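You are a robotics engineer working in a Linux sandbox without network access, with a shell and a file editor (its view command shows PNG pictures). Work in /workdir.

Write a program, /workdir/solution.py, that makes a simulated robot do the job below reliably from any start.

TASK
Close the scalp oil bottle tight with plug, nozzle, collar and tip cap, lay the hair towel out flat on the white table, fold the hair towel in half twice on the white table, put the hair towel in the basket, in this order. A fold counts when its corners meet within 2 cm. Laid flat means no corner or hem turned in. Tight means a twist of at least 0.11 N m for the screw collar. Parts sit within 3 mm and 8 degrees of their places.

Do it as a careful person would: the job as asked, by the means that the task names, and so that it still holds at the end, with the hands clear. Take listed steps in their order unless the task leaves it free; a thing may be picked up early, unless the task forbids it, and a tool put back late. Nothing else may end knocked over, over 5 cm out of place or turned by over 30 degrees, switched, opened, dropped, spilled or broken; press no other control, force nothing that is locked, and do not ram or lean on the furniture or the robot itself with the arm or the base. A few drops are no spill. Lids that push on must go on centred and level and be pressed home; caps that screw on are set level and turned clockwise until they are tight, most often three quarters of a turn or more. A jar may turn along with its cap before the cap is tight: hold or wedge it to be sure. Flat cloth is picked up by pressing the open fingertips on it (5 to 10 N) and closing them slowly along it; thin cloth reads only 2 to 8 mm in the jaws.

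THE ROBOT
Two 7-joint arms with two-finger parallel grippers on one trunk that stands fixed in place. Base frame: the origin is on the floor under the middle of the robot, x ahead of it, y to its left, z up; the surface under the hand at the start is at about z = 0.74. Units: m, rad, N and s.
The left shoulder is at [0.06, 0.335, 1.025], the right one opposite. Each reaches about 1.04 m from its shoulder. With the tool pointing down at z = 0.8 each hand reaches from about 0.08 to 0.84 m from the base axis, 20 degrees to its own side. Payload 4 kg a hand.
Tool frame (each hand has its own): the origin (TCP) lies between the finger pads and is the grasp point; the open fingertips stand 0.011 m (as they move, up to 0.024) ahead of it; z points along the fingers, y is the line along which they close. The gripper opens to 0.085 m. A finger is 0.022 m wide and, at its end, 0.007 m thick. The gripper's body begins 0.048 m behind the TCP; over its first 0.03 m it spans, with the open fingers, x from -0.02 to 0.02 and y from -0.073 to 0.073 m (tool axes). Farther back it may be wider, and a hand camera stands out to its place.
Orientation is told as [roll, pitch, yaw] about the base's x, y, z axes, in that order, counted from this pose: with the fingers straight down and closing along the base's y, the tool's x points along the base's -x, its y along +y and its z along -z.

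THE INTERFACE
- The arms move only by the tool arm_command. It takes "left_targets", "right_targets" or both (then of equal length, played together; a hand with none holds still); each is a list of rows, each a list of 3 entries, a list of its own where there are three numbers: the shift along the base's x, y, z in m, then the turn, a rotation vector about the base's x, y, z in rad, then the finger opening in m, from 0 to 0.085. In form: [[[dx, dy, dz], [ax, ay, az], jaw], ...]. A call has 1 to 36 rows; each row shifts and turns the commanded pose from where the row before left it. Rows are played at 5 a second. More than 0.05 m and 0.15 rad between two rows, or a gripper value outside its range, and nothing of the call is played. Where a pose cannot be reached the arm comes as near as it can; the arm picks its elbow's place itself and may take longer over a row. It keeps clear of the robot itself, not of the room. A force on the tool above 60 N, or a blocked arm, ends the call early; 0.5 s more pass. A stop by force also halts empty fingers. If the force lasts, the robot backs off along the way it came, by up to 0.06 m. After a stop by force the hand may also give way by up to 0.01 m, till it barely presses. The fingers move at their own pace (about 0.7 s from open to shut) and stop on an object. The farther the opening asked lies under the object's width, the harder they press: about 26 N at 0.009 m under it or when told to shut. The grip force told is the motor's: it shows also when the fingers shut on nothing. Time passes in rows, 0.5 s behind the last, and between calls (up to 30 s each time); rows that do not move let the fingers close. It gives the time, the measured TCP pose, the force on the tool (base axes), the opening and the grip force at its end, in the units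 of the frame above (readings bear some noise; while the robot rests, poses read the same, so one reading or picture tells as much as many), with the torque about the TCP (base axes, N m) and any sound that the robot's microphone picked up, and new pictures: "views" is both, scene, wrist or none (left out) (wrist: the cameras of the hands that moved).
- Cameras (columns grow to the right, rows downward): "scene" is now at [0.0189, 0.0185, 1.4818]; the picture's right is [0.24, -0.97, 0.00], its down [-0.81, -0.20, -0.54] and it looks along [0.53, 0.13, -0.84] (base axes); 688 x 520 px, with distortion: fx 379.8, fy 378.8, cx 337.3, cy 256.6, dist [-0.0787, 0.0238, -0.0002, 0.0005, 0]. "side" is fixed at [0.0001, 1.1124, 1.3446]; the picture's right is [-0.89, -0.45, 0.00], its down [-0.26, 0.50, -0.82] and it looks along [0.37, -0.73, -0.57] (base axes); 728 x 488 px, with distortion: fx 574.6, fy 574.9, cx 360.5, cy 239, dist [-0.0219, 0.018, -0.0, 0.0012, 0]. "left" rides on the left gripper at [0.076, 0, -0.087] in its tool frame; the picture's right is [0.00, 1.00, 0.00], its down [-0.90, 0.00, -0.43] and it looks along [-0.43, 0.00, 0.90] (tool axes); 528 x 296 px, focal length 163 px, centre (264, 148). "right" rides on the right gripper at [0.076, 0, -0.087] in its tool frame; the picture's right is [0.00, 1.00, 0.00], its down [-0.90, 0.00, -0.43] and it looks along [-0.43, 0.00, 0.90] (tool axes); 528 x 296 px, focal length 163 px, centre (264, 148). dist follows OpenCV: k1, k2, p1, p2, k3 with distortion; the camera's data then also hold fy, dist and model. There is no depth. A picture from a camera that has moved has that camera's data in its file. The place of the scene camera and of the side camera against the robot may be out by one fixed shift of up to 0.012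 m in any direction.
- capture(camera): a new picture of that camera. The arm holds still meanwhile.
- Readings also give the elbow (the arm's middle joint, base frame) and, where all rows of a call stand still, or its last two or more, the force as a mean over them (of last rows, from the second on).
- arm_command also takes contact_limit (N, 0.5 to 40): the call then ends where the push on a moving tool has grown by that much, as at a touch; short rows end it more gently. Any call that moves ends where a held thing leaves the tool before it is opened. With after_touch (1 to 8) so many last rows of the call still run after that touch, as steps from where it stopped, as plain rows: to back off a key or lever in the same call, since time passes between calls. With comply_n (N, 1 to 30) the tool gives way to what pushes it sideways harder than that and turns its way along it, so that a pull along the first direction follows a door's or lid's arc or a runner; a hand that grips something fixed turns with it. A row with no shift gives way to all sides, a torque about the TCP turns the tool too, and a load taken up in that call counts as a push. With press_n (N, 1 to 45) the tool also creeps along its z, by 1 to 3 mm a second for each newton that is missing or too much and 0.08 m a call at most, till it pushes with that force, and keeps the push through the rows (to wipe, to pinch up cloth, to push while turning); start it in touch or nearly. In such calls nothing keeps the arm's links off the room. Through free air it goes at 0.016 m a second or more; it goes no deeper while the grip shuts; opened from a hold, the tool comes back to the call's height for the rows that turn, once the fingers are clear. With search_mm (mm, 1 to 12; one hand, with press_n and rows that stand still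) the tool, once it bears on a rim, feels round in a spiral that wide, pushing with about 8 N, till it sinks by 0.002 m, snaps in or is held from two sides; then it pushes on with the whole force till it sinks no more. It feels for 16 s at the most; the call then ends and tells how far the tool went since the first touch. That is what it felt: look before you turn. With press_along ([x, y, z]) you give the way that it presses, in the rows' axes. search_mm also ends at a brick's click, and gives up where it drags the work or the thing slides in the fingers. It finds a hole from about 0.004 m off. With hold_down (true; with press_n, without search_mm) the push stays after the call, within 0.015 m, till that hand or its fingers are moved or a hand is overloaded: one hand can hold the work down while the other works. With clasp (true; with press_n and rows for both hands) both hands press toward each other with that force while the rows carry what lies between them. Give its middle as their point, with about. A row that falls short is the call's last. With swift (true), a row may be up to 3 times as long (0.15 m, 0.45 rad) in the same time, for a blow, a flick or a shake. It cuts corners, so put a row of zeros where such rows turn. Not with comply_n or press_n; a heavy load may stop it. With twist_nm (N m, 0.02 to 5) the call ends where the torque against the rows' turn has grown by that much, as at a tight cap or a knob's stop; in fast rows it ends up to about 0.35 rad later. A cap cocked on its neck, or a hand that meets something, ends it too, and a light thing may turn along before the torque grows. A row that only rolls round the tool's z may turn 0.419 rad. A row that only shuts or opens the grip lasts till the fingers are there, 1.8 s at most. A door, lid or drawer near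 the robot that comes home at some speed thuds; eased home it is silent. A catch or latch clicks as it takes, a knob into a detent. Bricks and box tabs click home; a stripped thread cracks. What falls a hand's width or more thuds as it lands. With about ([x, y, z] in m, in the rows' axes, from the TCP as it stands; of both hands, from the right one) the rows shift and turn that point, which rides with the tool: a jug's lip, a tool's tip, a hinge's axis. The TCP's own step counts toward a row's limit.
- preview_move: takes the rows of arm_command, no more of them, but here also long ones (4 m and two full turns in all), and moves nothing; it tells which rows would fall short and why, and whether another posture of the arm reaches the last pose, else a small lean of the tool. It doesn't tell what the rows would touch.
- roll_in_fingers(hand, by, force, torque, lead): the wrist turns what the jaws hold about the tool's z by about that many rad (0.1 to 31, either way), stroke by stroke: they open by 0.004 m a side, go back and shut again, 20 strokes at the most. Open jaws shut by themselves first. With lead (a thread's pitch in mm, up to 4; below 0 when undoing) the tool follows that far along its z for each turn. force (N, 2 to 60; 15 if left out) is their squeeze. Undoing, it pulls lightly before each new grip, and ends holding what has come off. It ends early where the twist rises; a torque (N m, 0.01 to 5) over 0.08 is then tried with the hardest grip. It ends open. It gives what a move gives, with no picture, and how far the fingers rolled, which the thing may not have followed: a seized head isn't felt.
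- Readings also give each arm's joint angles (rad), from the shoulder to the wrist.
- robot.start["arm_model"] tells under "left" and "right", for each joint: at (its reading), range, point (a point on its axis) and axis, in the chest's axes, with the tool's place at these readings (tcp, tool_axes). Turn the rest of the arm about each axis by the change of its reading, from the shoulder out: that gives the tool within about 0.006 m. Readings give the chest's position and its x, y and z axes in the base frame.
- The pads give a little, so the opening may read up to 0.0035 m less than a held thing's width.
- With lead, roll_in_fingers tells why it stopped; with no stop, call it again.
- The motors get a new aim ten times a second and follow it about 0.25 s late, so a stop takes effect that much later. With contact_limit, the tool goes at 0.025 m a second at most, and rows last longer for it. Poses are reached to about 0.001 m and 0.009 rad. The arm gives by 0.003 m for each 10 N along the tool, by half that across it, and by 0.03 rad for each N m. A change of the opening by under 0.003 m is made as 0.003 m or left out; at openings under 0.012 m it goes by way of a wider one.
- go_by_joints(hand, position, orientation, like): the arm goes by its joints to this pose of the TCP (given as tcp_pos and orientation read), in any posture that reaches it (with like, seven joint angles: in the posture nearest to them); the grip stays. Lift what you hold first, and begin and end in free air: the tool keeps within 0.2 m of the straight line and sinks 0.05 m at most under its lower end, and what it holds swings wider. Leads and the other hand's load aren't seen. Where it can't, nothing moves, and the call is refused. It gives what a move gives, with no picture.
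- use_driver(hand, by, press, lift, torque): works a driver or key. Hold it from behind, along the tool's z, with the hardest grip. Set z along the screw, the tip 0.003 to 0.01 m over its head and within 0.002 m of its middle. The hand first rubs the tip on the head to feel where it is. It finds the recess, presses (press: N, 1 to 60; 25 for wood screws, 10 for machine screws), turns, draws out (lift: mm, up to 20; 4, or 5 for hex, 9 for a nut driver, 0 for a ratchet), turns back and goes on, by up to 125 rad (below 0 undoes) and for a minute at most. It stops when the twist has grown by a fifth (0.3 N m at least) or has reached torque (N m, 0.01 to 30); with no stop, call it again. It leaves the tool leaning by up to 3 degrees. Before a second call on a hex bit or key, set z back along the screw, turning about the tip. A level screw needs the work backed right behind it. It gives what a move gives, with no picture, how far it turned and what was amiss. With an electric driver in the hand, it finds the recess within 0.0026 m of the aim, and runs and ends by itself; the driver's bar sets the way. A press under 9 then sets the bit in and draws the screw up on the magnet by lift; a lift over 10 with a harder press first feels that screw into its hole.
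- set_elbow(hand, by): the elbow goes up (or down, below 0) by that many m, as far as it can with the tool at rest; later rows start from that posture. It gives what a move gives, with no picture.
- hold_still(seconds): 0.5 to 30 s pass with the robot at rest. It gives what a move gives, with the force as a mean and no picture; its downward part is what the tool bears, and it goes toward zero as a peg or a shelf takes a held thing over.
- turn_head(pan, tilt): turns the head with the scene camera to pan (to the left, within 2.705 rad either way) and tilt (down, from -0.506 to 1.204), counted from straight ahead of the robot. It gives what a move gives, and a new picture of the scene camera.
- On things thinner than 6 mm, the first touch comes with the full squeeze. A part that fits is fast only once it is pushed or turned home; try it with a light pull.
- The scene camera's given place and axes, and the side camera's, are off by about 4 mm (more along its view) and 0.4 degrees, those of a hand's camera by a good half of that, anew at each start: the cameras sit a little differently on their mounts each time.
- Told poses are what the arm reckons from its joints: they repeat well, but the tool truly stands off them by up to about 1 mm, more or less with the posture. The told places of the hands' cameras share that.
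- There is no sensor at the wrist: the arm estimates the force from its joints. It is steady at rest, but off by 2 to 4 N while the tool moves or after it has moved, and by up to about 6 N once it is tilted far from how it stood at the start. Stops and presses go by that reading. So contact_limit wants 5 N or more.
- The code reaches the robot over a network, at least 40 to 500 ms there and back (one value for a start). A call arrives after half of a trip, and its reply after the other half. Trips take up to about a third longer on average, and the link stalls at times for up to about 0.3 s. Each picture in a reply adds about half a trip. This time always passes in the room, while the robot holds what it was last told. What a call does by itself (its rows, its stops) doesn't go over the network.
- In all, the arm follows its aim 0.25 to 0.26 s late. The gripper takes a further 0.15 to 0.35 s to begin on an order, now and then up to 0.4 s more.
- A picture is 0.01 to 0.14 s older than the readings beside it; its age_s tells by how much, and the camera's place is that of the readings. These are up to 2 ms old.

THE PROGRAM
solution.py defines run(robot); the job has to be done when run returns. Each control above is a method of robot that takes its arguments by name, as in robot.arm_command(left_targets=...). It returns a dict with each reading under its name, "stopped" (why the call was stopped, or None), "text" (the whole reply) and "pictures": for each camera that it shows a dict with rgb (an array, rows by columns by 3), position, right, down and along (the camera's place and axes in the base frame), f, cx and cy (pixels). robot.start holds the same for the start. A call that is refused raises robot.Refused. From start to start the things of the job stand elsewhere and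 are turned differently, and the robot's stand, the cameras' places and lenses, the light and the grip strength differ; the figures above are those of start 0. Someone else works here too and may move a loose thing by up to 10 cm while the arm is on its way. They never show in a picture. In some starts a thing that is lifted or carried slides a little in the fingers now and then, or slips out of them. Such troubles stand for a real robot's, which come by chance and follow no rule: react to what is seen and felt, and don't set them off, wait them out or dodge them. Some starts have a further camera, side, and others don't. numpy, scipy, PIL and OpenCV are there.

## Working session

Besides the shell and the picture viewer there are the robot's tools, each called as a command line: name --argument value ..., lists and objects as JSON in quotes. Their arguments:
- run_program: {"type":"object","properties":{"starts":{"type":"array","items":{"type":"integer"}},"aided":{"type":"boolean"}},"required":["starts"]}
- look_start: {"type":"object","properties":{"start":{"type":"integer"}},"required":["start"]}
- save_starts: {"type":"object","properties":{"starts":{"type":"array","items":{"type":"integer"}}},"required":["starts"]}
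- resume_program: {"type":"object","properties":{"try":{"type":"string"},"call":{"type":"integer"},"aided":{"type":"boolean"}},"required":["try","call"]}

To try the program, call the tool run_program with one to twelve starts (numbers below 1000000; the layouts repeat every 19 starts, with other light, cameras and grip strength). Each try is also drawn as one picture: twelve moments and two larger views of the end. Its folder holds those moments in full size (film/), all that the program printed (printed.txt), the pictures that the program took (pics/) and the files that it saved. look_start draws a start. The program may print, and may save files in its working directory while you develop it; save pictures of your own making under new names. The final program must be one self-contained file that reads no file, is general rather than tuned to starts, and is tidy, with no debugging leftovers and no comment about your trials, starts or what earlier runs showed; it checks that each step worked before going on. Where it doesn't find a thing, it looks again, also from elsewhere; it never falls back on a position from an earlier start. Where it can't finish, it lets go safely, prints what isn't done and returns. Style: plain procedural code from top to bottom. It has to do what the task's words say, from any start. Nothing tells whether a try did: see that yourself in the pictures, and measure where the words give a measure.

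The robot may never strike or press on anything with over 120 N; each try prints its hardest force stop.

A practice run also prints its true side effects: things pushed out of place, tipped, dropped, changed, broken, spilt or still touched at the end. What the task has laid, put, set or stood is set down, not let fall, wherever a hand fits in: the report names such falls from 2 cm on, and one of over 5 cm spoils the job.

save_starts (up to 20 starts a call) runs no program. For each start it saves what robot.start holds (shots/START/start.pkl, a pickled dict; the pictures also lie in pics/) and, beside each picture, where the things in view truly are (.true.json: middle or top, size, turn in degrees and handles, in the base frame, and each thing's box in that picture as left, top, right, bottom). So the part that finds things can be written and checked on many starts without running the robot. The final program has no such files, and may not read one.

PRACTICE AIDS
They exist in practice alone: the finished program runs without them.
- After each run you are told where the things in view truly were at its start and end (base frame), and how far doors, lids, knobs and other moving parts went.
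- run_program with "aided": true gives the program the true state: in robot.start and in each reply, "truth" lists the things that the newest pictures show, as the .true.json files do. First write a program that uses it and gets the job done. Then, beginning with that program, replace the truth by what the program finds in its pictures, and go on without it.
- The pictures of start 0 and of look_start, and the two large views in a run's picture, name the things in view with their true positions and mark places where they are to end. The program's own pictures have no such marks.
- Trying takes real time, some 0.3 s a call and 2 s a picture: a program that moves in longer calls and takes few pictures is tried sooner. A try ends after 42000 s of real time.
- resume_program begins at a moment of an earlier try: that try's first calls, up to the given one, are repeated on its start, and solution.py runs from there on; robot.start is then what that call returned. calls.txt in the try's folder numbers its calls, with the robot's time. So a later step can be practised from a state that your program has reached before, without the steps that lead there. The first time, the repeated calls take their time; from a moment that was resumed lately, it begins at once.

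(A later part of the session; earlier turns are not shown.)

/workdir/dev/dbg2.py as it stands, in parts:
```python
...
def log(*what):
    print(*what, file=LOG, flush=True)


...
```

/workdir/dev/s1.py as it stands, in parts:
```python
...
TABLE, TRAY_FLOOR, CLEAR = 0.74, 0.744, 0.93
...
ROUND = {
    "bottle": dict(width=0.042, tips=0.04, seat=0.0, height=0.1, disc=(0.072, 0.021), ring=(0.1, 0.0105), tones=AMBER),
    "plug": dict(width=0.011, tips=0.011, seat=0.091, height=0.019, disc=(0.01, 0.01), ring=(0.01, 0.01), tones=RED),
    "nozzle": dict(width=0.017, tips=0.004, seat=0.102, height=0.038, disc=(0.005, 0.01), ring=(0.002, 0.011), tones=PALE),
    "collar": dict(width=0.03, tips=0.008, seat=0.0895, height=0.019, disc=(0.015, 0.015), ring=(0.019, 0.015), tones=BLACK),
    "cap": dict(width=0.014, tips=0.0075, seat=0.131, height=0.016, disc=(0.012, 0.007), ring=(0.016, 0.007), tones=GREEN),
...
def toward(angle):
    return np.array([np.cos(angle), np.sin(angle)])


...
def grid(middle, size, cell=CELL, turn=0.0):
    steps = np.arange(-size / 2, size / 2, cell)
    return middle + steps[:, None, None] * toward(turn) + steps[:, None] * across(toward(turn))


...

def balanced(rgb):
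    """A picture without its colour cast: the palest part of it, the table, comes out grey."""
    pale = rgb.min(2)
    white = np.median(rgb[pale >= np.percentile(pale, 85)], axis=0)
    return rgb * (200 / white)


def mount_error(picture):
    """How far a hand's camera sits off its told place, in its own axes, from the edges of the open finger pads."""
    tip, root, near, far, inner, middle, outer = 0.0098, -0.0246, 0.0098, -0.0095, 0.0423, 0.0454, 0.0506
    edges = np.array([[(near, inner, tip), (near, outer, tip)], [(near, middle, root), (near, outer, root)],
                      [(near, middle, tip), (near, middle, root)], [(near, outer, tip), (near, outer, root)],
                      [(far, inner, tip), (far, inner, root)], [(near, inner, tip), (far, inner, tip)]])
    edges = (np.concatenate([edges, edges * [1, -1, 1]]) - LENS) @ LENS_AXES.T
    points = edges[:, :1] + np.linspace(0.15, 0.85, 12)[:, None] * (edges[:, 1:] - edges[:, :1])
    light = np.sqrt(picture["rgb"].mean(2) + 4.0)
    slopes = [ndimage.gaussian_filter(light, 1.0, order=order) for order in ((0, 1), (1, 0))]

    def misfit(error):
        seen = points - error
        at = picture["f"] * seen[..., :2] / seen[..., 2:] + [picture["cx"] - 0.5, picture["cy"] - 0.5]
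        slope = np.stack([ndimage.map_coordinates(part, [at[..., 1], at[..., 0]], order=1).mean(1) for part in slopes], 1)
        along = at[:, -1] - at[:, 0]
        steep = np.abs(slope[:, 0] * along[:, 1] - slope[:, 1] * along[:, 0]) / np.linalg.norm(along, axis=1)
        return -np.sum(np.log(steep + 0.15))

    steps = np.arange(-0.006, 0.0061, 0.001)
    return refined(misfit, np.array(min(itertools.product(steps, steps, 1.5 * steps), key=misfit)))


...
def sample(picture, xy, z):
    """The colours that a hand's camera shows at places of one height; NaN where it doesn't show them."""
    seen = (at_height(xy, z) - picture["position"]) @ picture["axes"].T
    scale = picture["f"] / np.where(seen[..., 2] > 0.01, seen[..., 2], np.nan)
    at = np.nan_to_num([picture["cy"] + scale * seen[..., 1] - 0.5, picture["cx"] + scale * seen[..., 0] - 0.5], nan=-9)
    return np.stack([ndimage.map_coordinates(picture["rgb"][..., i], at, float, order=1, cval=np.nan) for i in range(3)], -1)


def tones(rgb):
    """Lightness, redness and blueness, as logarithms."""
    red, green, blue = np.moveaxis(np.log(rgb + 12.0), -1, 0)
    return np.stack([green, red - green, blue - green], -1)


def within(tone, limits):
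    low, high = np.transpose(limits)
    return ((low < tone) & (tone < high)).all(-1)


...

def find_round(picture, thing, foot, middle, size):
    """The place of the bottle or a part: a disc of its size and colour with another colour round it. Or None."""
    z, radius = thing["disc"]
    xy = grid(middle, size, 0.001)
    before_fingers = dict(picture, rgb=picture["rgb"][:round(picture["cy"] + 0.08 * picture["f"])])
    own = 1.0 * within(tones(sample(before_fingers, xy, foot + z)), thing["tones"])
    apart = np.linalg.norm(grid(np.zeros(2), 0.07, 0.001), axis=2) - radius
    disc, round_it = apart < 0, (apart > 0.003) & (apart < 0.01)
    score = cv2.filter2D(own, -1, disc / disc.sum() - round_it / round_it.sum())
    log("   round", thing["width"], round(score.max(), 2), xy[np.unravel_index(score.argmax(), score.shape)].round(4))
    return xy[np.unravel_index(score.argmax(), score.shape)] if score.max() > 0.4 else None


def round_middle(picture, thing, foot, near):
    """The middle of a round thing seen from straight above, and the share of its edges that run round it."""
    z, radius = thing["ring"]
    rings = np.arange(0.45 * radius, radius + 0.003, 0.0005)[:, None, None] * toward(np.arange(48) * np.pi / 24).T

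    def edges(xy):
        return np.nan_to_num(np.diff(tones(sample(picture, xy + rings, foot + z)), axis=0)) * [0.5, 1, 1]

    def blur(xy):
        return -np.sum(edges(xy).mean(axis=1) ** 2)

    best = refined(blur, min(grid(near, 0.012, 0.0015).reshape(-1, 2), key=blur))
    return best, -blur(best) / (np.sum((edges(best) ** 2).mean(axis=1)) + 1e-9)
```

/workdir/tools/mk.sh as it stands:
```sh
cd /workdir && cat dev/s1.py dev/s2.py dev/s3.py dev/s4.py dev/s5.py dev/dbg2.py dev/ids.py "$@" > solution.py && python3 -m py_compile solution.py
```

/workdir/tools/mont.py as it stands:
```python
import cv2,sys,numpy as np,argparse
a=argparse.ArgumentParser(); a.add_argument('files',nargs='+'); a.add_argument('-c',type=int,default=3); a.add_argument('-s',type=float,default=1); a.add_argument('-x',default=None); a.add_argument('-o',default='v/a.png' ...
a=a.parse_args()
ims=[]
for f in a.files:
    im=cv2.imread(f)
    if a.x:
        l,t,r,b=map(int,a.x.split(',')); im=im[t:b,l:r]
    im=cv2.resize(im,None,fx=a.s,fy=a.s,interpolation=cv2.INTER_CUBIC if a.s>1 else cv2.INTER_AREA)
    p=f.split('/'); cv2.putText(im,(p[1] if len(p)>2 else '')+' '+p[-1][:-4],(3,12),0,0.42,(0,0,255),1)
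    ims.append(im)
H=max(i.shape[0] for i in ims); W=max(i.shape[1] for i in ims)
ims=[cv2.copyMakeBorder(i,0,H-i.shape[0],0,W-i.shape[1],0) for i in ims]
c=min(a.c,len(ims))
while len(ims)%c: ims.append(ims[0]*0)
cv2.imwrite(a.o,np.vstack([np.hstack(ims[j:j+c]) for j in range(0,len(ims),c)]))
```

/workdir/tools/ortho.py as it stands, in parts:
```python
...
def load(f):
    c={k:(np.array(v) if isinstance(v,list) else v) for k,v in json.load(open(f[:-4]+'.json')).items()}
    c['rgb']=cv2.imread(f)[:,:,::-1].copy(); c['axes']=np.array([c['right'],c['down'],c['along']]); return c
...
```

View /workdir/v/a.png

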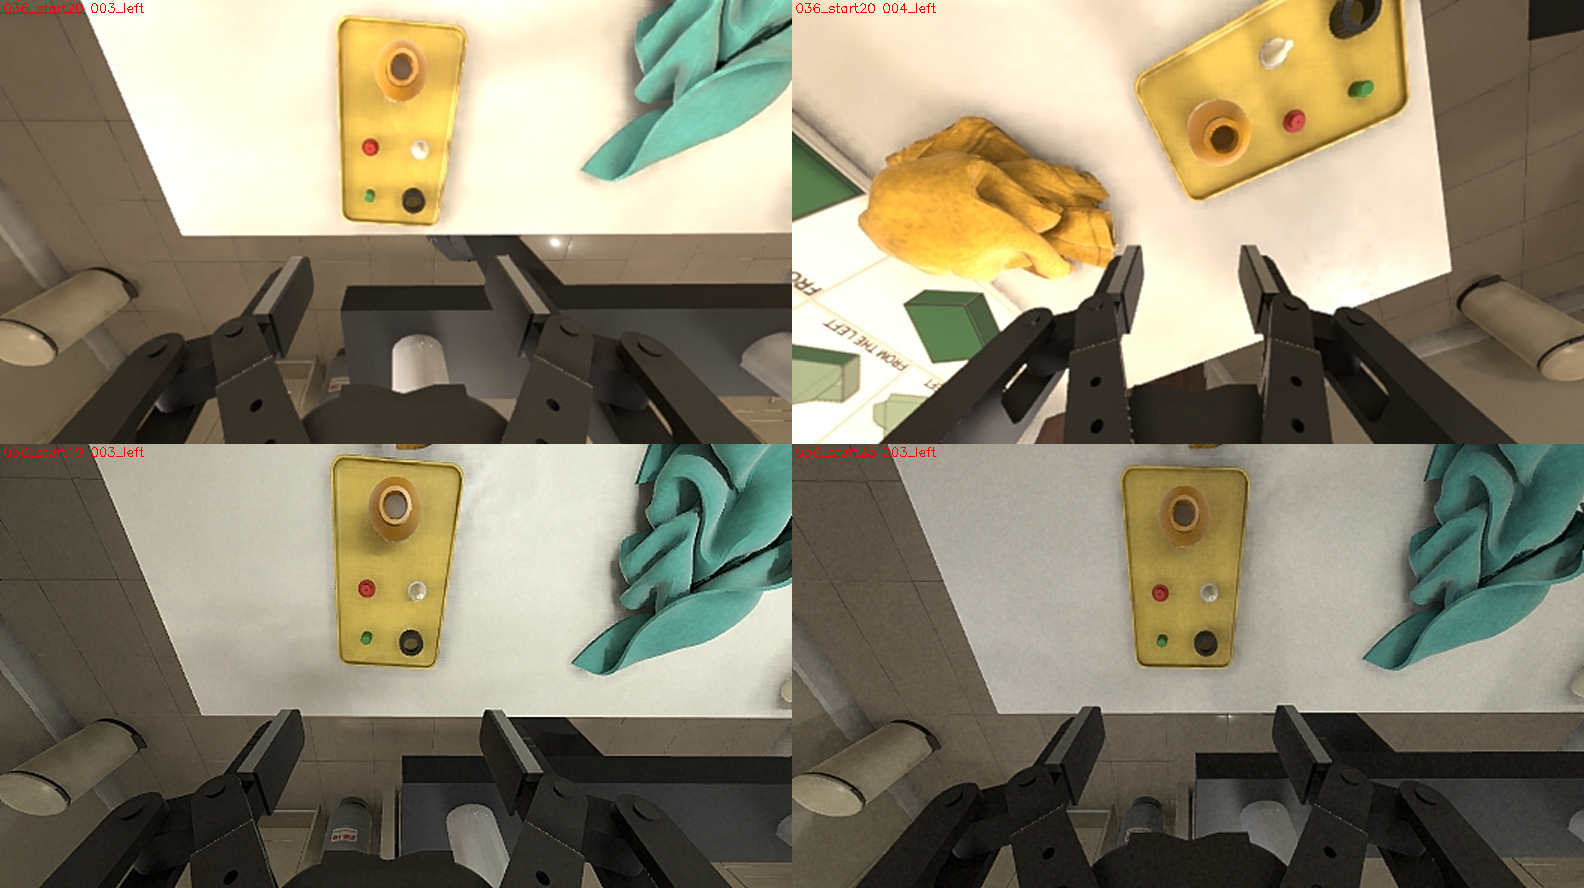

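save_starts --starts '[100,101,102,103,104,105,106,107,108,109,110,111,112,113,114,115,116,117,118,119]'

```text
shots/100: start.pkl, pics/000_scene.true.json, pics/000_right.true.json, pics/000_left.true.json, pics/000_side.true.json
shots/101: start.pkl, pics/000_scene.true.json, pics/000_right.true.json, pics/000_left.true.json, pics/000_side.true.json
shots/102: start.pkl, pics/000_scene.true.json, pics/000_right.true.json, pics/000_left.true.json, pics/000_side.true.json
shots/103: start.pkl, pics/000_scene.true.json, pics/000_right.true.json, pics/000_left.true.json, pics/000_side.true.json
shots/104: start.pkl, pics/000_scene.true.json, pics/000_right.true.json, pics/000_left.true.json, pics/000_side.true.json
shots/105: start.pkl, pics/000_scene.true.json, pics/000_right.true.json, pics/000_left.true.json, pics/000_side.true.json
shots/106: start.pkl, pics/000_scene.true.json, pics/000_right.true.json, pics/000_left.true.json, pics/000_side.true.json
shots/107: start.pkl, pics/000_scene.true.json, pics/000_right.true.json, pics/000_left.true.json, pics/000_side.true.json
shots/108: start.pkl, pics/000_scene.true.json, pics/000_right.true.json, pics/000_left.true.json, pics/000_side.true.json
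shots/109: start.pkl, pics/000_scene.true.json, pics/000_right.true.json, pics/000_left.true.json, pics/000_side.true.json
shots/110: start.pkl, pics/000_scene.true.json, pics/000_right.true.json, pics/000_left.true.json, pics/000_side.true.json
shots/111: start.pkl, pics/000_scene.true.json, pics/000_right.true.json, pics/000_left.true.json, pics/000_side.true.json
shots/112: start.pkl, pics/000_scene.true.json, pics/000_right.true.json, pics/000_left.true.json, pics/000_side.true.json
shots/113: start.pkl, pics/000_scene.true.json, pics/000_right.true.json, pics/000_left.true.json, pics/000_side.true.json
shots/114: start.pkl, pics/000_scene.true.json, pics/000_right.true.json, pics/000_left.true.json, pics/000_side.true.json
shots/115: start.pkl, pics/000_scene.true.json, pics/000_right.true.json, pics/000_left.true.json, pics/000_side.true.json
shots/116: start.pkl, pics/000_scene.true.json, pics/000_right.true.json, pics/000_left.true.json, pics/000_side.true.json
shots/117: start.pkl, pics/000_scene.true.json, pics/000_right.true.json, pics/000_left.true.json, pics/000_side.true.json
shots/118: start.pkl, pics/000_scene.true.json, pics/000_right.true.json, pics/000_left.true.json, pics/000_side.true.json
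shots/119: start.pkl, pics/000_scene.true.json, pics/000_right.true.json, pics/000_left.true.json, pics/000_side.true.json
```

save_starts --starts '[120,121,122,123,124,125,126,127,128,129,130,131,132,133,134,135,136,137,138,139]'

```text
shots/120: start.pkl, pics/000_scene.true.json, pics/000_right.true.json, pics/000_left.true.json, pics/000_side.true.json
shots/121: start.pkl, pics/000_scene.true.json, pics/000_right.true.json, pics/000_left.true.json, pics/000_side.true.json
shots/122: start.pkl, pics/000_scene.true.json, pics/000_right.true.json, pics/000_left.true.json, pics/000_side.true.json
shots/123: start.pkl, pics/000_scene.true.json, pics/000_right.true.json, pics/000_left.true.json, pics/000_side.true.json
shots/124: start.pkl, pics/000_scene.true.json, pics/000_right.true.json, pics/000_left.true.json, pics/000_side.true.json
shots/125: start.pkl, pics/000_scene.true.json, pics/000_right.true.json, pics/000_left.true.json, pics/000_side.true.json
shots/126: start.pkl, pics/000_scene.true.json, pics/000_right.true.json, pics/000_left.true.json, pics/000_side.true.json
shots/127: start.pkl, pics/000_scene.true.json, pics/000_right.true.json, pics/000_left.true.json, pics/000_side.true.json
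shots/128: start.pkl, pics/000_scene.true.json, pics/000_right.true.json, pics/000_left.true.json, pics/000_side.true.json
shots/129: start.pkl, pics/000_scene.true.json, pics/000_right.true.json, pics/000_left.true.json, pics/000_side.true.json
shots/130: start.pkl, pics/000_scene.true.json, pics/000_right.true.json, pics/000_left.true.json, pics/000_side.true.json
shots/131: start.pkl, pics/000_scene.true.json, pics/000_right.true.json, pics/000_left.true.json, pics/000_side.true.json
shots/132: start.pkl, pics/000_scene.true.json, pics/000_right.true.json, pics/000_left.true.json, pics/000_side.true.json
shots/133: start.pkl, pics/000_scene.true.json, pics/000_right.true.json, pics/000_left.true.json, pics/000_side.true.json
shots/134: start.pkl, pics/000_scene.true.json, pics/000_right.true.json, pics/000_left.true.json, pics/000_side.true.json
shots/135: start.pkl, pics/000_scene.true.json, pics/000_right.true.json, pics/000_left.true.json, pics/000_side.true.json
shots/136: start.pkl, pics/000_scene.true.json, pics/000_right.true.json, pics/000_left.true.json, pics/000_side.true.json
shots/137: start.pkl, pics/000_scene.true.json, pics/000_right.true.json, pics/000_left.true.json, pics/000_side.true.json
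shots/138: start.pkl, pics/000_scene.true.json, pics/000_right.true.json, pics/000_left.true.json, pics/000_side.true.json
shots/139: start.pkl, pics/000_scene.true.json, pics/000_right.true.json, pics/000_left.true.json, pics/000_side.true.json
```

save_starts --starts '[140,141,142,143,144,145,146,147,148,149,150,151,152,153,154,155,156,157,158,20]'

```text
shots/140: start.pkl, pics/000_scene.true.json, pics/000_right.true.json, pics/000_left.true.json, pics/000_side.true.json
shots/141: start.pkl, pics/000_scene.true.json, pics/000_right.true.json, pics/000_left.true.json, pics/000_side.true.json
shots/142: start.pkl, pics/000_scene.true.json, pics/000_right.true.json, pics/000_left.true.json, pics/000_side.true.json
shots/143: start.pkl, pics/000_scene.true.json, pics/000_right.true.json, pics/000_left.true.json, pics/000_side.true.json
shots/144: start.pkl, pics/000_scene.true.json, pics/000_right.true.json, pics/000_left.true.json, pics/000_side.true.json
shots/145: start.pkl, pics/000_scene.true.json, pics/000_right.true.json, pics/000_left.true.json, pics/000_side.true.json
shots/146: start.pkl, pics/000_scene.true.json, pics/000_right.true.json, pics/000_left.true.json, pics/000_side.true.json
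shots/147: start.pkl, pics/000_scene.true.json, pics/000_right.true.json, pics/000_left.true.json, pics/000_side.true.json
shots/148: start.pkl, pics/000_scene.true.json, pics/000_right.true.json, pics/000_left.true.json, pics/000_side.true.json
shots/149: start.pkl, pics/000_scene.true.json, pics/000_right.true.json, pics/000_left.true.json, pics/000_side.true.json
shots/150: start.pkl, pics/000_scene.true.json, pics/000_right.true.json, pics/000_left.true.json, pics/000_side.true.json
shots/151: start.pkl, pics/000_scene.true.json, pics/000_right.true.json, pics/000_left.true.json, pics/000_side.true.json
shots/152: start.pkl, pics/000_scene.true.json, pics/000_right.true.json, pics/000_left.true.json, pics/000_side.true.json
shots/153: start.pkl, pics/000_scene.true.json, pics/000_right.true.json, pics/000_left.true.json, pics/000_side.true.json
shots/154: start.pkl, pics/000_scene.true.json, pics/000_right.true.json, pics/000_left.true.json, pics/000_side.true.json
shots/155: start.pkl, pics/000_scene.true.json, pics/000_right.true.json, pics/000_left.true.json, pics/000_side.true.json
shots/156: start.pkl, pics/000_scene.true.json, pics/000_right.true.json, pics/000_left.true.json, pics/000_side.true.json
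shots/157: start.pkl, pics/000_scene.true.json, pics/000_right.true.json, pics/000_left.true.json, pics/000_side.true.json
shots/158: start.pkl, pics/000_scene.true.json, pics/000_right.true.json, pics/000_left.true.json, pics/000_side.true.json
shots/20: start.pkl, pics/000_scene.true.json, pics/000_right.true.json, pics/000_left.true.json, pics/000_side.true.json
```

```bash
cd /workdir
cat > tools/t22.py <<'EOF'
import pickle,glob,numpy as np,json,cv2
rows=[]
for d in sorted(glob.glob('shots/*/start.pkl'),key=lambda s:int(s.split('/')[1])):
    s=pickle.load(open(d,'rb'))
    for h in ('left','right'):
        rgb=s['pictures'][h]['rgb']; pale=rgb.min(2); sel=pale>=np.percentile(pale,85)
        w=np.median(rgb[sel],axis=0); clip=(rgb[sel].max(1)>=253).mean()
        rows.append((int(d.split('/')[1]),h,w,clip,(rgb.max(2)>=253).mean()))
W=np.array([r[2] for r in rows])
print('G range',np.percentile(W[:,1],[0,5,25,50,75,95,100])); print('R/G',np.percentile(W[:,0]/W[:,1],[0,5,50,95,100]).round(2),'B/G',np.percentile(W[:,2]/W[:,1],[0,5,50,95,100]).round(2))
for r in rows:
    if r[3]>0.2: print(r[0],r[1],r[2],round(r[3],2),round(r[4],2))
print(len(rows))
EOF
python3 tools/t22.py
```

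```text
G range [143.   171.   193.25 212.   229.   252.   255.  ]
R/G [0.94 1.   1.04 1.09 1.17] B/G [0.84 0.85 0.9  0.96 0.99]
6 right [255. 251. 213.] 0.94 0.33
7 left [255. 254. 239.] 0.91 0.2
8 right [255. 240. 220.] 0.85 0.16
11 right [255. 253. 223.] 0.89 0.26
14 left [255. 255. 247.] 0.93 0.24
17 left [249. 237. 209.] 0.25 0.04
17 right [255. 254. 227.] 0.91 0.19
20 left [255. 252. 222.] 0.99 0.29
103 left [251. 247. 230.] 0.4 0.07
103 right [255. 249. 222.] 0.9 0.28
107 left [255. 255. 234.] 0.93 0.24
108 left [253. 235. 209.] 0.52 0.08
109 left [255. 255. 253.] 1.0 0.23
115 right [255. 246. 222.] 0.76 0.15
121 right [254. 247. 232.] 0.6 0.12
122 left [255. 247. 223.] 0.96 0.19
122 right [255. 255. 238.] 0.96 0.23
124 right [250. 236. 202.] 0.44 0.09
125 right [250. 244. 240.] 0.39 0.09
127 left [255. 239. 213.] 0.77 0.15
128 left [250. 243. 227.] 0.33 0.05
128 right [255. 252. 230.] 0.81 0.15
131 left [253. 239. 213.] 0.57 0.09
135 left [255. 248. 224.] 0.77 0.13
135 right [253. 233. 210.] 0.52 0.1
143 right [254. 237. 217.] 0.62 0.11
145 left [253. 235. 210.] 0.54 0.1
151 left [254. 245. 214.] 0.76 0.11
158
```

```bash
cd /workdir; grep -A6 "measured plug" runs/036_start21/log.txt | head -9 | cut -c1-250; echo; grep -A6 "measured plug" runs/036_start22/log.txt | head -9| cut -c1-250; echo; grep -A12 "measured closed" runs/036_start23/log.txt | cut -c1-330; tail -22 runs/036_start23/calls.txt
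```

```text
measured plug 56.6 [0.4012 0.5465] share 0.92 None ('err', [0.2, -0.5], 'z', 0.753)
gripped plug t 61.9 r 210 l [0.4003, 0.5462, 0.7794, -4.0582, 0.0012, -0.0016] F [0.0, 1.2, 2.6] w 0.0 27.0
   round 0.011 0.95 [0.3602 0.5155]
   round 0.011 0.87 [0.3602 0.5165]
measured plug 78.2 [0.3607 0.5159] share 0.94 None ('err', [0.7, -0.1], 'z', 0.753)
gripped plug t 83.3 r 306 l [0.3608, 0.5162, 0.78, -1.857, 0.0039, -0.0043] F [-0.3, 2.0, 4.9] w 0.0116 38.1
STOP 94.9 stopped in row 5 (left hand): the force on the tool changed by as much as was asked; the commanded pose now lies on the row's line, as far along as the tool got stopped in row 5 (left hand): the force on the tool changed by as much as was a
touch 7.2 t 94.9 r 365 l [0.3268, 0.3925, 0.8731, -5.0612, 0.0019, -0.0007] F [0.2, 0.3, 0.1] w 0.0116 37.7 stopped in row 5 (left hand): the force on the tool changed by as much as was asked; the commanded pose now lies on the row's line, as far alo
light 6.7 t 96.4 r 372 l [0.327, 0.3924, 0.8726, -5.0632, 0.0019, -0.0007] F [-1.4, -0.6, 10.1] w 0.0116 38.0

measured plug 55.1 [0.4798 0.4564] share 0.9 None ('err', [-1.2, 1.4], 'z', 0.753)
gripped plug t 59.8 r 229 l [0.4797, 0.4565, 0.7788, -0.983, -0.0042, -0.0028] F [1.9, -1.0, -0.1] w 0.0157 37.7
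   round 0.011 0.9 [0.4798 0.4564]
measured plug 69.8 [0.4799 0.4561] share 0.91 None ('err', [-0.1, 1.1], 'z', 0.753)
gripped plug t 74.2 r 299 l [0.4802, 0.4564, 0.779, -4.1782, 0.0027, -0.0007] F [-0.7, -1.0, 0.1] w 0.0112 38.1
STOP 82.0 stopped in row 4 (left hand): the force on the tool changed by as much as was asked; the commanded pose now lies on the row's line, as far along as the tool got stopped in row 4 (left hand): the force on the tool changed by as much as was a
touch 9.2 t 82.0 r 344 l [0.3791, 0.2898, 0.8751, -5.1802, 0.0018, -0.0009] F [1.1, -1.1, 0.8] w 0.0112 38.1 stopped in row 4 (left hand): the force on the tool changed by as much as was asked; the commanded pose now lies on the row's line, as far al
light 9.2 t 83.3 r 352 l [0.379, 0.2897, 0.8751, -5.1802, 0.0004, -0.0058] F [0.5, -0.3, 10.3] w 0.0112 37.6
search 5.8 t 100.3 r 448 l [0.379, 0.2927, 0.8717, -5.1922, -0.0074, 0.0095] F [-6.0, -7.4, 10.1] w 0.0112 37.5 the left tool went since the first touch: [-0.0001, 0.003, -0.0036]

measured closed bottle 237.8 [0.381  0.3902] share 0.67 None ('err', [0.0, -0.8], 'z', 0.839)
gripped closed bottle t 241.8 r 1353 l [0.3808, 0.3905, 0.8573, -5.1242, 0.0076, -0.0001] F [1.4, 1.0, -0.4] w 0.0296 25.5
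SHORT 246.9 left [0.519, 0.528, 0.865, -5.124, 0.0, 0.0] [0.003, 0.002, 0.012, -0.0, 0.002, -0.014] [-0.827, 0.737, -0.705, 1.552, 0.525, 1.038, 1.967]
STOP 248.0 stopped in row 3 (left hand): the force on the tool changed by as much as was asked; the commanded pose now lies on the row's line, as far along as the tool got stopped in row 3 (left hand): the force on the tool changed by as much as was asked; the commanded pose now lies on the row's line, as far along as the tool g
   round 0.03 0.78 [0.5059 0.502 ]
   round 0.03 0.94 [0.5049 0.5   ]
measured closed bottle 253.0 [0.5053 0.5   ] share 0.72 None ('err', [1.3, -1.0], 'z', 0.843)
gripped closed bottle t 256.9 r 1433 l [0.5052, 0.5006, 0.8616, -5.1262, -0.0034, -0.0029] F [2.1, 1.4, -0.5] w 0.03 25.5
STOP 261.7 stopped in row 3 (left hand): the force on the tool changed by as much as was asked; the commanded pose now lies on the row's line, as far along as the tool got stopped in row 3 (left hand): the force on the tool changed by as much as was asked; the commanded pose now lies on the row's line, as far along as the tool g
BOTTLE True 264.0
73 237.0 s arm_command
74 237.8 s arm_command
75 239.6 s arm_command
76 240.4 s arm_command
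77 241.8 s arm_command
78 243.3 s arm_command
79 245.9 s arm_command
80 246.9 s arm_command
81 248.0 s arm_command
82 249.4 s arm_command
83 250.3 s arm_command
84 251.7 s arm_command
85 253.0 s arm_command
86 254.8 s arm_command
87 255.6 s arm_command
88 256.9 s arm_command
89 258.3 s arm_command
90 259.3 s arm_command
91 260.2 s arm_command
92 261.7 s arm_command
93 262.9 s arm_command
94 264.0 s arm_command
```

```bash
cd /workdir; ls runs/036_start23/film runs/036_start23/pics | tr '\n' ' '; python3 tools/mont.py $(ls runs/036_start23/film/* | tail -4) -c 2 -s 1
```

```text
runs/036_start23/film: 00_0s.png 01_11s.png 02_24s.png 03_38s.png 04_52s.png 05_65s.png 06_98s.png 07_111s.png 08_130s.png 09_216s.png 10_240s.png 11_264s.png  runs/036_start23/pics: 000_left.json 000_left.png 000_right.json 000_right.png 000_scene.json 000_scene.png 000_side.json 000_side.png 001_left.json 001_left.png 001_right.json 001_right.png 003_left.json 003_left.png 005_left.json 005_left.png 018_left.json 018_left.png 021_left.json 021_left.png 025_left.json 025_left.png 026_left.json 026_left.png 045_left.json 045_left.png 046_left.json 046_left.png 060_left.json 060_left.png 061_left.json 061_left.png 076_left.json 076_left.png 077_left.json 077_left.png 091_left.json 091_left.png 094_left.json 094_left.png 105_left.json 105_left.png 106_left.json 106_left.png 
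```

View /workdir/v/a.png

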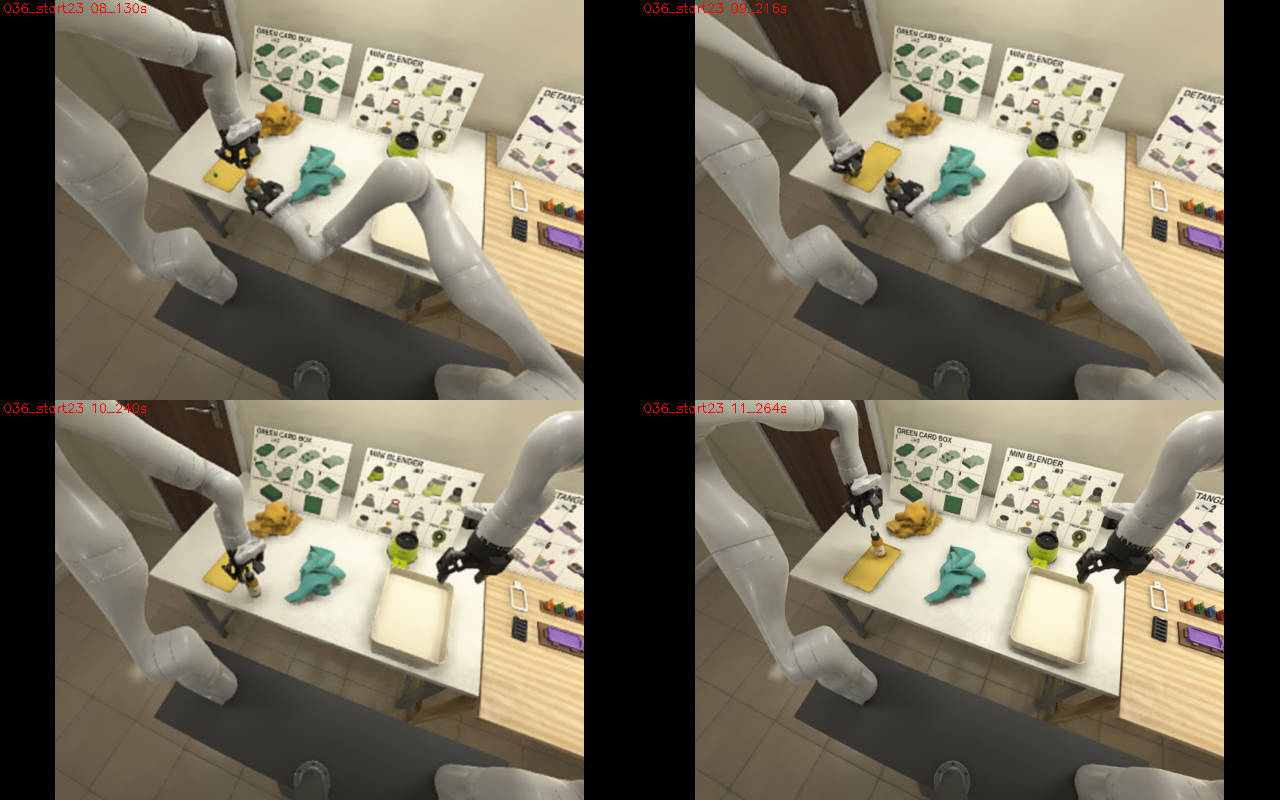

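```bash
cd /workdir; cat > tools/t23.py <<'EOF'
import pickle,glob,numpy as np,json,cv2
def old(rgb):
    pale=rgb.min(2); return np.median(rgb[pale>=np.percentile(pale,85)],axis=0)
def new(rgb,n=6000):
    u=rgb[rgb.max(2)<250]; return np.median(u[np.argsort(u.min(1))[-n:]],axis=0)
rows=[]
for d in sorted(glob.glob('shots/*/start.pkl'),key=lambda s:int(s.split('/')[1])):
    s=pickle.load(open(d,'rb'))
    for h in ('left','right'):
        rgb=s['pictures'][h]['rgb']; g=rgb[266:296,215:313].reshape(-1,3).mean(0)
        r=lambda w:np.log(w[[0,2]]/w[1])
        o=old(rgb); rows.append((o.max()>=252,*(r(o)-r(g)),*(r(new(rgb))-r(g)),*(r(new(rgb,2000))-r(g)),g[1]/o[1],new(rgb)[1]/o[1]))
R=np.array(rows); np.set_printoptions(precision=3,suppress=True,linewidth=200)
for c in (0,1): print(c,(R[:,0]==c).sum(),'\n mean',R[R[:,0]==c,1:].mean(0),'\n std',R[R[:,0]==c,1:].std(0),'\n min',R[R[:,0]==c,1:].min(0),'\n max',R[R[:,0]==c,1:].max(0))
EOF
python3 tools/t23.py
```

```text
0 135 
 mean [-0.023  0.044 -0.027  0.053 -0.029  0.059  0.135  1.038] 
 std [0.026 0.04  0.028 0.043 0.031 0.045 0.059 0.027] 
 min [-0.113 -0.051 -0.128 -0.054 -0.128 -0.053  0.056  0.984] 
 max [0.032 0.159 0.029 0.196 0.045 0.21  0.442 1.214]
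1 23 
 mean [-0.075  0.06  -0.038  0.041 -0.043  0.05   0.147  0.924] 
 std [0.043 0.053 0.024 0.041 0.024 0.042 0.072 0.047] 
 min [-0.201 -0.015 -0.112 -0.017 -0.117 -0.002  0.088  0.812] 
 max [-0.023  0.222 -0.003  0.173 -0.006  0.192  0.462  0.979]
```

```bash
cd /workdir; python3 - <<'EOF'
p='dev/s1.py'; s=open(p).read()
old=s[s.index('def balanced(rgb):'):s.index('def mount_error')]
new='''def balanced(rgb):
    """A picture without its colour cast: the table, the palest part of it that isn't burnt out, comes out grey."""
    usable = rgb[rgb.max(2) < 250]
    white = np.median(usable[np.argsort(usable.min(1))[-9000:]], axis=0)
    grey = np.minimum(rgb * (white.max() / white), 255)
    return grey * (200 / np.percentile(grey.min(2), 92))


'''
s=s.replace(old,new)
old=s[s.index('def find_round('):s.index('def round_middle')]
new='''def find_round(picture, thing, foot, middle, size):
    """The place of the bottle or a part: a disc of its size that stands out in its tint toward nearly all sides. Or None."""
    z, radius = thing["disc"]
    xy, offsets = grid(middle, size, 0.001), grid(np.zeros(2), 0.07, 0.001)
    before_fingers = dict(picture, rgb=picture["rgb"][:round(picture["cy"] + 0.08 * picture["f"])])
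    tint = np.nan_to_num(tones(sample(before_fingers, xy, foot + z)) @ thing["tint"], nan=0)
    apart, steps = np.linalg.norm(offsets, axis=2), []
    for way in toward(np.arange(8) * np.pi / 4).T:
        sector = offsets @ way > 0.92 * apart
        own = sector & (apart > 0.5 * radius) & (apart < 0.95 * radius)
        beyond = sector & (apart > radius + 0.003) & (apart < radius + 0.01)
        steps.append(cv2.filter2D(tint, -1, own / own.sum() - beyond / beyond.sum()))
    score = ndimage.gaussian_filter(np.sort(steps, 0)[1], 1.5)
    log("   round", thing["width"], round(score.max(), 2), xy[np.unravel_index(score.argmax(), score.shape)].round(4))
    return xy[np.unravel_index(score.argmax(), score.shape)] if score.max() > 0.45 else None


'''
s=s.replace(old,new)
open(p,'w').write(s)
EOF
cat > tools/t24.py <<'EOF'
import sys,os,glob,pickle,json,re
src=open('/workdir/dev/s1.py').read(); exec(src)
sys.path.insert(0,'/workdir/tools'); from ortho import load
from multiprocessing import Pool
TINT={"bottle":(0,1/.15,0),"plug":(0,1/.8,0),"nozzle":(1/.7,0,1/.7),"collar":(-1/1.2,-1/1.2,0),"cap":(0,-1/.6,0)}
for k in TINT: ROUND[k].setdefault('tint',TINT[k])
NAME={"bottle":"scalp oil bottle","plug":"drip plug","nozzle":"nozzle","collar":"screw collar","cap":"tip cap"}
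last=[None]
def log(*a): last[0]=a
def truths(l):
    T={}
    for f in glob.glob(f'/workdir/shots/{l}/pics/*.true.json'):
        for t in json.load(open(f))['things']: T[t['name']]=t
    return T
def prep(p,gain=None):
    p=dict(p); p['axes']=np.array([p['right'],p['down'],p['along']]); rgb=p['rgb']
    if gain is not None:
        pale=rgb.min(2); w=np.median(rgb[pale>=np.percentile(pale,85)],axis=0); rgb=np.clip(rgb*(np.array(gain)/w),0,255).astype(np.uint8)
    p['rgb']=balanced(rgb); return p
def job(a):
    f,l,gain=a; T=truths(l); p=prep(load(f),gain); out={}
    mid=np.array(T['small yellow tray']['centre'][:2])
    for k in NAME:
        t=np.array(T[NAME[k]]['centre'][:2])
        find_round(p,ROUND[k],TRAY_FLOOR,mid,0.36); sc,xy=last[0][2],last[0][3]
        # false: blank the true thing by searching shifted windows
        fs=0
        for d in ((.16,0),(-.16,0),(0,.16),(0,-.16)):
            find_round(p,ROUND[k],TRAY_FLOOR,t+d,0.26); 
            if last[0][2]>fs: fs,fxy=last[0][2],last[0][3]
        out[k]=(sc,np.linalg.norm(xy-t),fs,(fxy-mid).round(3) if fs else None)
    return f,gain,out
if __name__=='__main__':
    jobs=[]
    for d in sorted(glob.glob('/workdir/runs/036_start*')):
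        l=int(d.split('start')[1])%19
        fs=[f for f in sorted(glob.glob(d+'/pics/*_left.png')) if abs(json.load(open(f[:-4]+'.json'))['position'][2]-1.047)<.01][:1]
        for g in (None,(310,280,240),(290,285,280),(150,145,125)): jobs+=[(f,l,g) for f in fs]
    R=Pool(8).map(job,jobs)
    for k in NAME:
        A=np.array([r[2][k][:3] for r in R]); i=A[:,2].argmax(); j=A[:,0].argmin()
        print(k,'score min/med',A[:,0].min(),np.median(A[:,0]),R[j][0][14:],R[j][1],'err max',A[:,1].max().round(4),'false max/med',A[:,2].max(),np.median(A[:,2]),R[i][0][14:],R[i][1],R[i][2][k][3])
EOF
nproc; time python3 tools/t24.py
```

```text
2multiprocessing.pool.RemoteTraceback: 
"""
Traceback (most recent call last):
  File "/workdir/tools/t24.py", line 22, in job
    mid=np.array(T['small yellow tray']['centre'][:2])
                 ~^^^^^^^^^^^^^^^^^^^^^
KeyError: 'small yellow tray'
"""

The above exception was the direct cause of the following exception:

Traceback (most recent call last):
  File "/workdir/tools/t24.py", line 39, in <module>
    R=Pool(8).map(job,jobs)
KeyError: 'small yellow tray'

real	0m26.933s
user	0m51.018s
sys	0m1.500s
```

```bash
cd /workdir; sed -i "s#    for f in glob.glob(f'/workdir/shots/{l}/pics/\*.true.json'):#    for f in [f for s in range(l,159,19) for f in glob.glob(f'/workdir/shots/{s}/pics/*.true.json')]:#; s/Pool(8)/Pool(2)/" tools/t24.py; time python3 tools/t24.py
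```

```text
bottle score min/med 0.5 0.735 036_start22/pics/003_left.png None err max 0.1227 false max/med 1.31 0.665 036_start24/pics/003_left.png (310, 280, 240) [0.054 0.056]
plug score min/med 0.4 0.535 036_start21/pics/003_left.png None err max 0.0041 false max/med 0.36 0.095 036_start20/pics/003_left.png (310, 280, 240) [-0.085  0.058]
nozzle score min/med 0.42 0.56 036_start36/pics/003_left.png None err max 0.1445 false max/med 0.61 0.56 036_start23/pics/003_left.png None [0.12  0.006]
collar score min/med 0.45 0.69 036_start24/pics/003_left.png (310, 280, 240) err max 0.0051 false max/med 0.36 0.28500000000000003 036_start33/pics/003_left.png (310, 280, 240) [-0.009 -0.289]
cap score min/med 0.06 0.33999999999999997 036_start22/pics/003_left.png (310, 280, 240) err max 0.0821 false max/med 0.57 0.24 036_start23/pics/003_left.png (290, 285, 280) [ 0.061 -0.256]
real	0m26.483s
user	0m50.988s
sys	0m1.077s
```

```bash
cd /workdir; cat > tools/t25.py <<'EOF'
exec(open('/workdir/tools/t24.py').read().split("def job")[0])
np.set_printoptions(precision=2,suppress=True,linewidth=200)
pics=[]
for d in sorted(glob.glob('/workdir/runs/036_start*')):
    l=int(d.split('start')[1])%19
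    f=[f for f in sorted(glob.glob(d+'/pics/*_left.png')) if abs(json.load(open(f[:-4]+'.json'))['position'][2]-1.047)<.01][0]
    pics+=[(load(f),l,g,f[14:]) for g in (None,(310,280,240),(290,285,280))]
for d in glob.glob('/workdir/shots/*/start.pkl'):
    s=int(d.split('/')[-2]); pics.append((pickle.load(open(d,'rb'))['pictures']['left'],s%19,None,s))
TR={l:truths(l) for l in range(19)}
S={k:[] for k in list(NAME)+['tray','shirt','table']}
for p,l,g,n in pics:
    p=prep(p,g); T=TR[l]; p['rgb']=p['rgb'][:161]
    if 'small yellow tray' not in T: continue
    c=lambda k:np.array(T[NAME[k]]['centre'][:2]); ring=toward(np.arange(24)*np.pi/12).T
    v={k:tones(sample(p,c(k)+.7*ROUND[k]['disc'][1]*ring,TRAY_FLOOR+ROUND[k]['disc'][0])) for k in NAME}
    v['tray']=tones(sample(p,(c('plug')+c('collar'))/2+.008*ring,TRAY_FLOOR))
    for k in v:
        if not np.isnan(v[k]).any(): S[k].append([*np.median(v[k],0),np.median(v[k],0)[1]-np.median(v['tray'],0)[1]])
for k in S:
    if S[k]:
        A=np.array(S[k]); print(k,len(A),*[np.nanpercentile(A[:,i],[0,5,50,95,100]) for i in range(4)])
EOF
python3 tools/t25.py
```

```text
bottle 85 [4.41 4.56 4.77 4.97 5.05] [0.2  0.25 0.3  0.47 0.62] [-0.84 -0.81 -0.68 -0.51 -0.46] [0.12 0.14 0.19 0.39 0.53]
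plug 110 [3.96 4.2  4.45 4.8  4.96] [0.28 0.34 0.57 0.95 1.04] [-0.66 -0.51 -0.32 -0.13 -0.07] [0.17 0.24 0.46 0.88 0.96]
nozzle 111 [4.83 4.9  5.14 5.32 5.35] [0.   0.02 0.06 0.13 0.21] [-0.22 -0.17 -0.12 -0.05 -0.  ] [-0.11 -0.08 -0.05  0.06  0.14]
collar 114 [3.94 4.03 4.25 4.63 4.82] [0.01 0.03 0.07 0.35 0.49] [-0.33 -0.29 -0.17 -0.06  0.04] [-0.1  -0.08 -0.04  0.26  0.43]
cap 114 [4.58 4.71 4.94 5.07 5.21] [-0.41 -0.35 -0.14  0.09  0.19] [-0.81 -0.69 -0.56 -0.4  -0.3 ] [-0.51 -0.45 -0.26 -0.01  0.12]
tray 114 [4.99 5.15 5.21 5.32 5.36] [-0.    0.03  0.11  0.13  0.14] [-0.63 -0.6  -0.54 -0.42 -0.39] [0. 0. 0. 0. 0.]
```

```bash
cd /workdir; python3 - <<'EOF'
p='dev/s1.py'; s=open(p).read()
old=s[s.index('def find_round('):s.index('def round_middle')]
new='''def find_round(picture, thing, foot, middle, size):
    """The place of the bottle or a part: a disc of its size and colour, with other colours on nearly all sides. Or None."""
    z, radius = thing["disc"]
    xy, offsets = grid(middle, size, 0.001), grid(np.zeros(2), 0.07, 0.001)
    before_fingers = dict(picture, rgb=picture["rgb"][:round(picture["cy"] + 0.08 * picture["f"])])
    own = 1.0 * within(tones(sample(before_fingers, xy, foot + z)), thing["tones"])
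    apart = np.linalg.norm(offsets, axis=2)
    disc, ring = apart < radius, (apart > radius + 0.003) & (apart < radius + 0.012)
    sides = [ring & (offsets @ way > 0.7 * apart) for way in toward(np.arange(8) * np.pi / 4).T]
    score = cv2.filter2D(own, -1, disc / disc.sum()) - np.max([cv2.filter2D(own, -1, side / side.sum()) for side in sides], 0)
    log("   round", thing["width"], round(score.max(), 2), xy[np.unravel_index(score.argmax(), score.shape)].round(4))
    return xy[np.unravel_index(score.argmax(), score.shape)] if score.max() > 0.4 else None


'''
s=s.replace(old,new)
open(p,'w').write(s)
EOF
time python3 tools/t24.py
```

```text
bottle score min/med 0.24 0.66 036_start33/pics/003_left.png (290, 285, 280) err max 0.1196 false max/med 0.94 0.09 036_start20/pics/003_left.png (150, 145, 125) [ 0.071 -0.035]
plug score min/med 0.71 0.855 036_start20/pics/003_left.png (150, 145, 125) err max 0.0886 false max/med 0.97 0.0 036_start20/pics/003_left.png (290, 285, 280) [ 0.073 -0.008]
nozzle score min/med 0.56 1.0 036_start23/pics/003_left.png (310, 280, 240) err max 0.0051 false max/med 0.81 0.51 036_start26/pics/005_left.png (310, 280, 240) [ 0.121 -0.32 ]
collar score min/med 0.06 0.96 036_start24/pics/003_left.png (310, 280, 240) err max 0.1051 false max/med 0.6 0.35 036_start24/pics/003_left.png (310, 280, 240) [ 0.015 -0.307]
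cap score min/med 0.0 0.645 036_start20/pics/003_left.png (310, 280, 240) err max 0.2492 false max/med 0.0 0.0 036_start19/pics/003_left.png None None
real	0m29.385s
user	0m56.221s
sys	0m1.033s
```

```bash
cd /workdir; python3 - <<'EOF'
p='dev/s1.py'; s=open(p).read()
s=s.replace('''    grey = np.minimum(rgb * (white.max() / white), 255)
    return grey * (200 / np.percentile(grey.min(2), 92))
''','''    grey = rgb * (white.max() / white)
    return np.minimum(grey, 255) * (200 / np.percentile(grey[..., 2], 92))
''')
open(p,'w').write(s)
p='tools/t24.py'; s=open(p).read()
s=s.replace("for g in (None,(310,280,240),(290,285,280),(150,145,125)): jobs","for g in (None,(310,280,240),(290,285,280),(150,145,125))[:1 if l==1 else 4]: jobs")
s=s.replace("    for k in NAME:\n        A=np","    for g in (None,(310,280,240),(290,285,280),(150,145,125)): print(g,*['%s %s'%(k,sorted(float(r[2][k][0])*(1 if r[2][k][1]<.008 else -1) for r in R if r[1]==g)[:4]) for k in NAME])\n    for k in NAME:\n        A=np")
open(p,'w').write(s)
EOF
time python3 tools/t24.py
```

```text
None bottle [-0.5, 0.69, 0.72, 0.72] plug [0.72, 0.75, 0.77, 0.77] nozzle [0.85, 1.0, 1.0, 1.0] collar [0.95, 0.96, 0.96, 0.96] cap [0.29, 0.58, 0.6, 0.63]
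(310, 280, 240) bottle [-0.53, -0.51, -0.48, -0.42] plug [0.82, 0.88, 0.89, 0.93] nozzle [0.56, 0.56, 0.57, 0.59] collar [0.1, 0.41, 0.44, 0.53] cap [-0.05, -0.0, -0.0, -0.0]
(290, 285, 280) bottle [-0.39, -0.38, -0.37, 0.25] plug [0.75, 0.77, 0.83, 0.85] nozzle [0.81, 0.91, 0.97, 1.0] collar [0.92, 0.93, 0.94, 0.94] cap [0.23, 0.45, 0.5, 0.51]
(150, 145, 125) bottle [0.69, 0.72, 0.72, 0.73] plug [0.71, 0.75, 0.77, 0.77] nozzle [1.0, 1.0, 1.0, 1.0] collar [0.95, 0.96, 0.96, 0.96] cap [0.58, 0.6, 0.63, 0.66]
bottle score min/med 0.25 0.69 036_start33/pics/003_left.png (290, 285, 280) err max 0.1203 false max/med 0.88 0.08 036_start20/pics/003_left.png None [ 0.071 -0.035]
plug score min/med 0.71 0.85 036_start29/pics/005_left.png (150, 145, 125) err max 0.0045 false max/med 0.45 0.0 036_start24/pics/003_left.png (310, 280, 240) [0.056 0.038]
nozzle score min/med 0.56 1.0 036_start23/pics/003_left.png (310, 280, 240) err max 0.0036 false max/med 0.79 0.49 036_start26/pics/005_left.png (310, 280, 240) [ 0.121 -0.32 ]
collar score min/med 0.1 0.96 036_start24/pics/003_left.png (310, 280, 240) err max 0.0051 false max/med 0.55 0.35 036_start24/pics/003_left.png (310, 280, 240) [ 0.012 -0.307]
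cap score min/med 0.0 0.66 036_start22/pics/003_left.png (310, 280, 240) err max 0.2492 false max/med 0.0 0.0 036_start19/pics/003_left.png None None
real	0m29.022s
user	0m53.027s
sys	0m0.405s
```

```bash
cd /workdir; cat > tools/t26.py <<'EOF'
import glob,cv2,numpy as np,sys
np.set_printoptions(precision=2,suppress=True,linewidth=200)
def est(rgb):
    pale=rgb.min(2); level=np.percentile(pale,92)
    u=rgb[(pale>.7*level)&(rgb.max(2)<250)]
    return np.median(rgb[pale>=np.percentile(pale,85)],axis=0),len(u),np.median(u/u[:,1:2],axis=0)[[0,2]]
for d in sys.argv[1:]:
    print(d)
    for f in sorted(glob.glob(d+'/pics/*_left.png'))[:9]:
        print('  ',f[-12:],*est(cv2.imread(f)[...,::-1]))
EOF
python3 tools/t26.py runs/036_start20 runs/036_start19 runs/035_start14 runs/035_start7 shots/109 shots/107 shots/122
```

```text
runs/036_start20
   000_left.png [255. 252. 222.] 10135 [1.09 0.87]
   001_left.png [255. 241. 211.] 23268 [1.09 0.87]
   003_left.png [255. 255. 235.] 3511 [1.09 0.87]
   004_left.png [255. 254. 226.] 21782 [1.1  0.88]
   006_left.png [255. 255. 227.] 16851 [1.1  0.88]
   007_left.png [255. 255. 241.] 18482 [1.09 0.88]
   008_left.png [255. 255. 239.] 19545 [1.09 0.89]
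   010_left.png [255. 255. 231.] 11754 [1.09 0.88]
runs/036_start19
   000_left.png [227. 226. 209.] 50449 [1.01 0.92]
   001_left.png [238. 237. 219.] 48756 [1.01 0.92]
   003_left.png [224. 224. 207.] 50557 [1.01 0.92]
   005_left.png [193. 189. 173.] 57139 [1.03 0.91]
   018_left.png [232. 232. 215.] 53074 [1.01 0.92]
   021_left.png [228. 228. 211.] 53081 [1.01 0.92]
   025_left.png [226. 225. 209.] 47933 [1.01 0.92]
   026_left.png [220. 216. 198.] 65814 [1.02 0.91]
   043_left.png [231. 231. 214.] 47326 [1.01 0.92]
runs/035_start14
   000_left.png [255. 255. 247.] 2709 [1.07 0.87]
   001_left.png [255. 255. 242.] 14273 [1.07 0.86]
   018_left.png [255. 255. 235.] 21046 [1.07 0.86]
   033_left.png [255. 254. 233.] 22390 [1.07 0.87]
   035_left.png [255. 255. 234.] 9749 [1.07 0.87]
   049_left.png [255. 255. 250.] 9462 [1.08 0.85]
   053_left.png [255. 253. 227.] 23869 [1.06 0.87]
   068_left.png [255. 248. 221.] 28672 [1.07 0.87]
   069_left.png [255. 255. 233.] 13661 [0.76 0.88]
runs/035_start7
   000_left.png [255. 254. 239.] 26924 [1.05 0.9 ]
   001_left.png [255. 255. 250.] 15179 [1.05 0.9 ]
   018_left.png [255. 255. 248.] 14571 [1.05 0.9 ]
   032_left.png [255. 255. 253.] 11945 [1.05 0.9 ]
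   034_left.png [255. 255. 254.] 10000 [1.05 0.9 ]
   048_left.png [255. 255. 245.] 12241 [1.05 0.9 ]
   052_left.png [255. 255. 251.] 20371 [1.06 0.9 ]
   066_left.png [255. 255. 244.] 11600 [1.05 0.9 ]
   068_left.png [255. 255. 252.] 16868 [0.8  0.89]
shots/109
   000_left.png [255. 255. 253.] 6279 [1.06 0.93]
shots/107
   000_left.png [255. 255. 234.] 16542 [1.11 0.85]
shots/122
   000_left.png [255. 247. 223.] 21509 [1.07 0.88]
```

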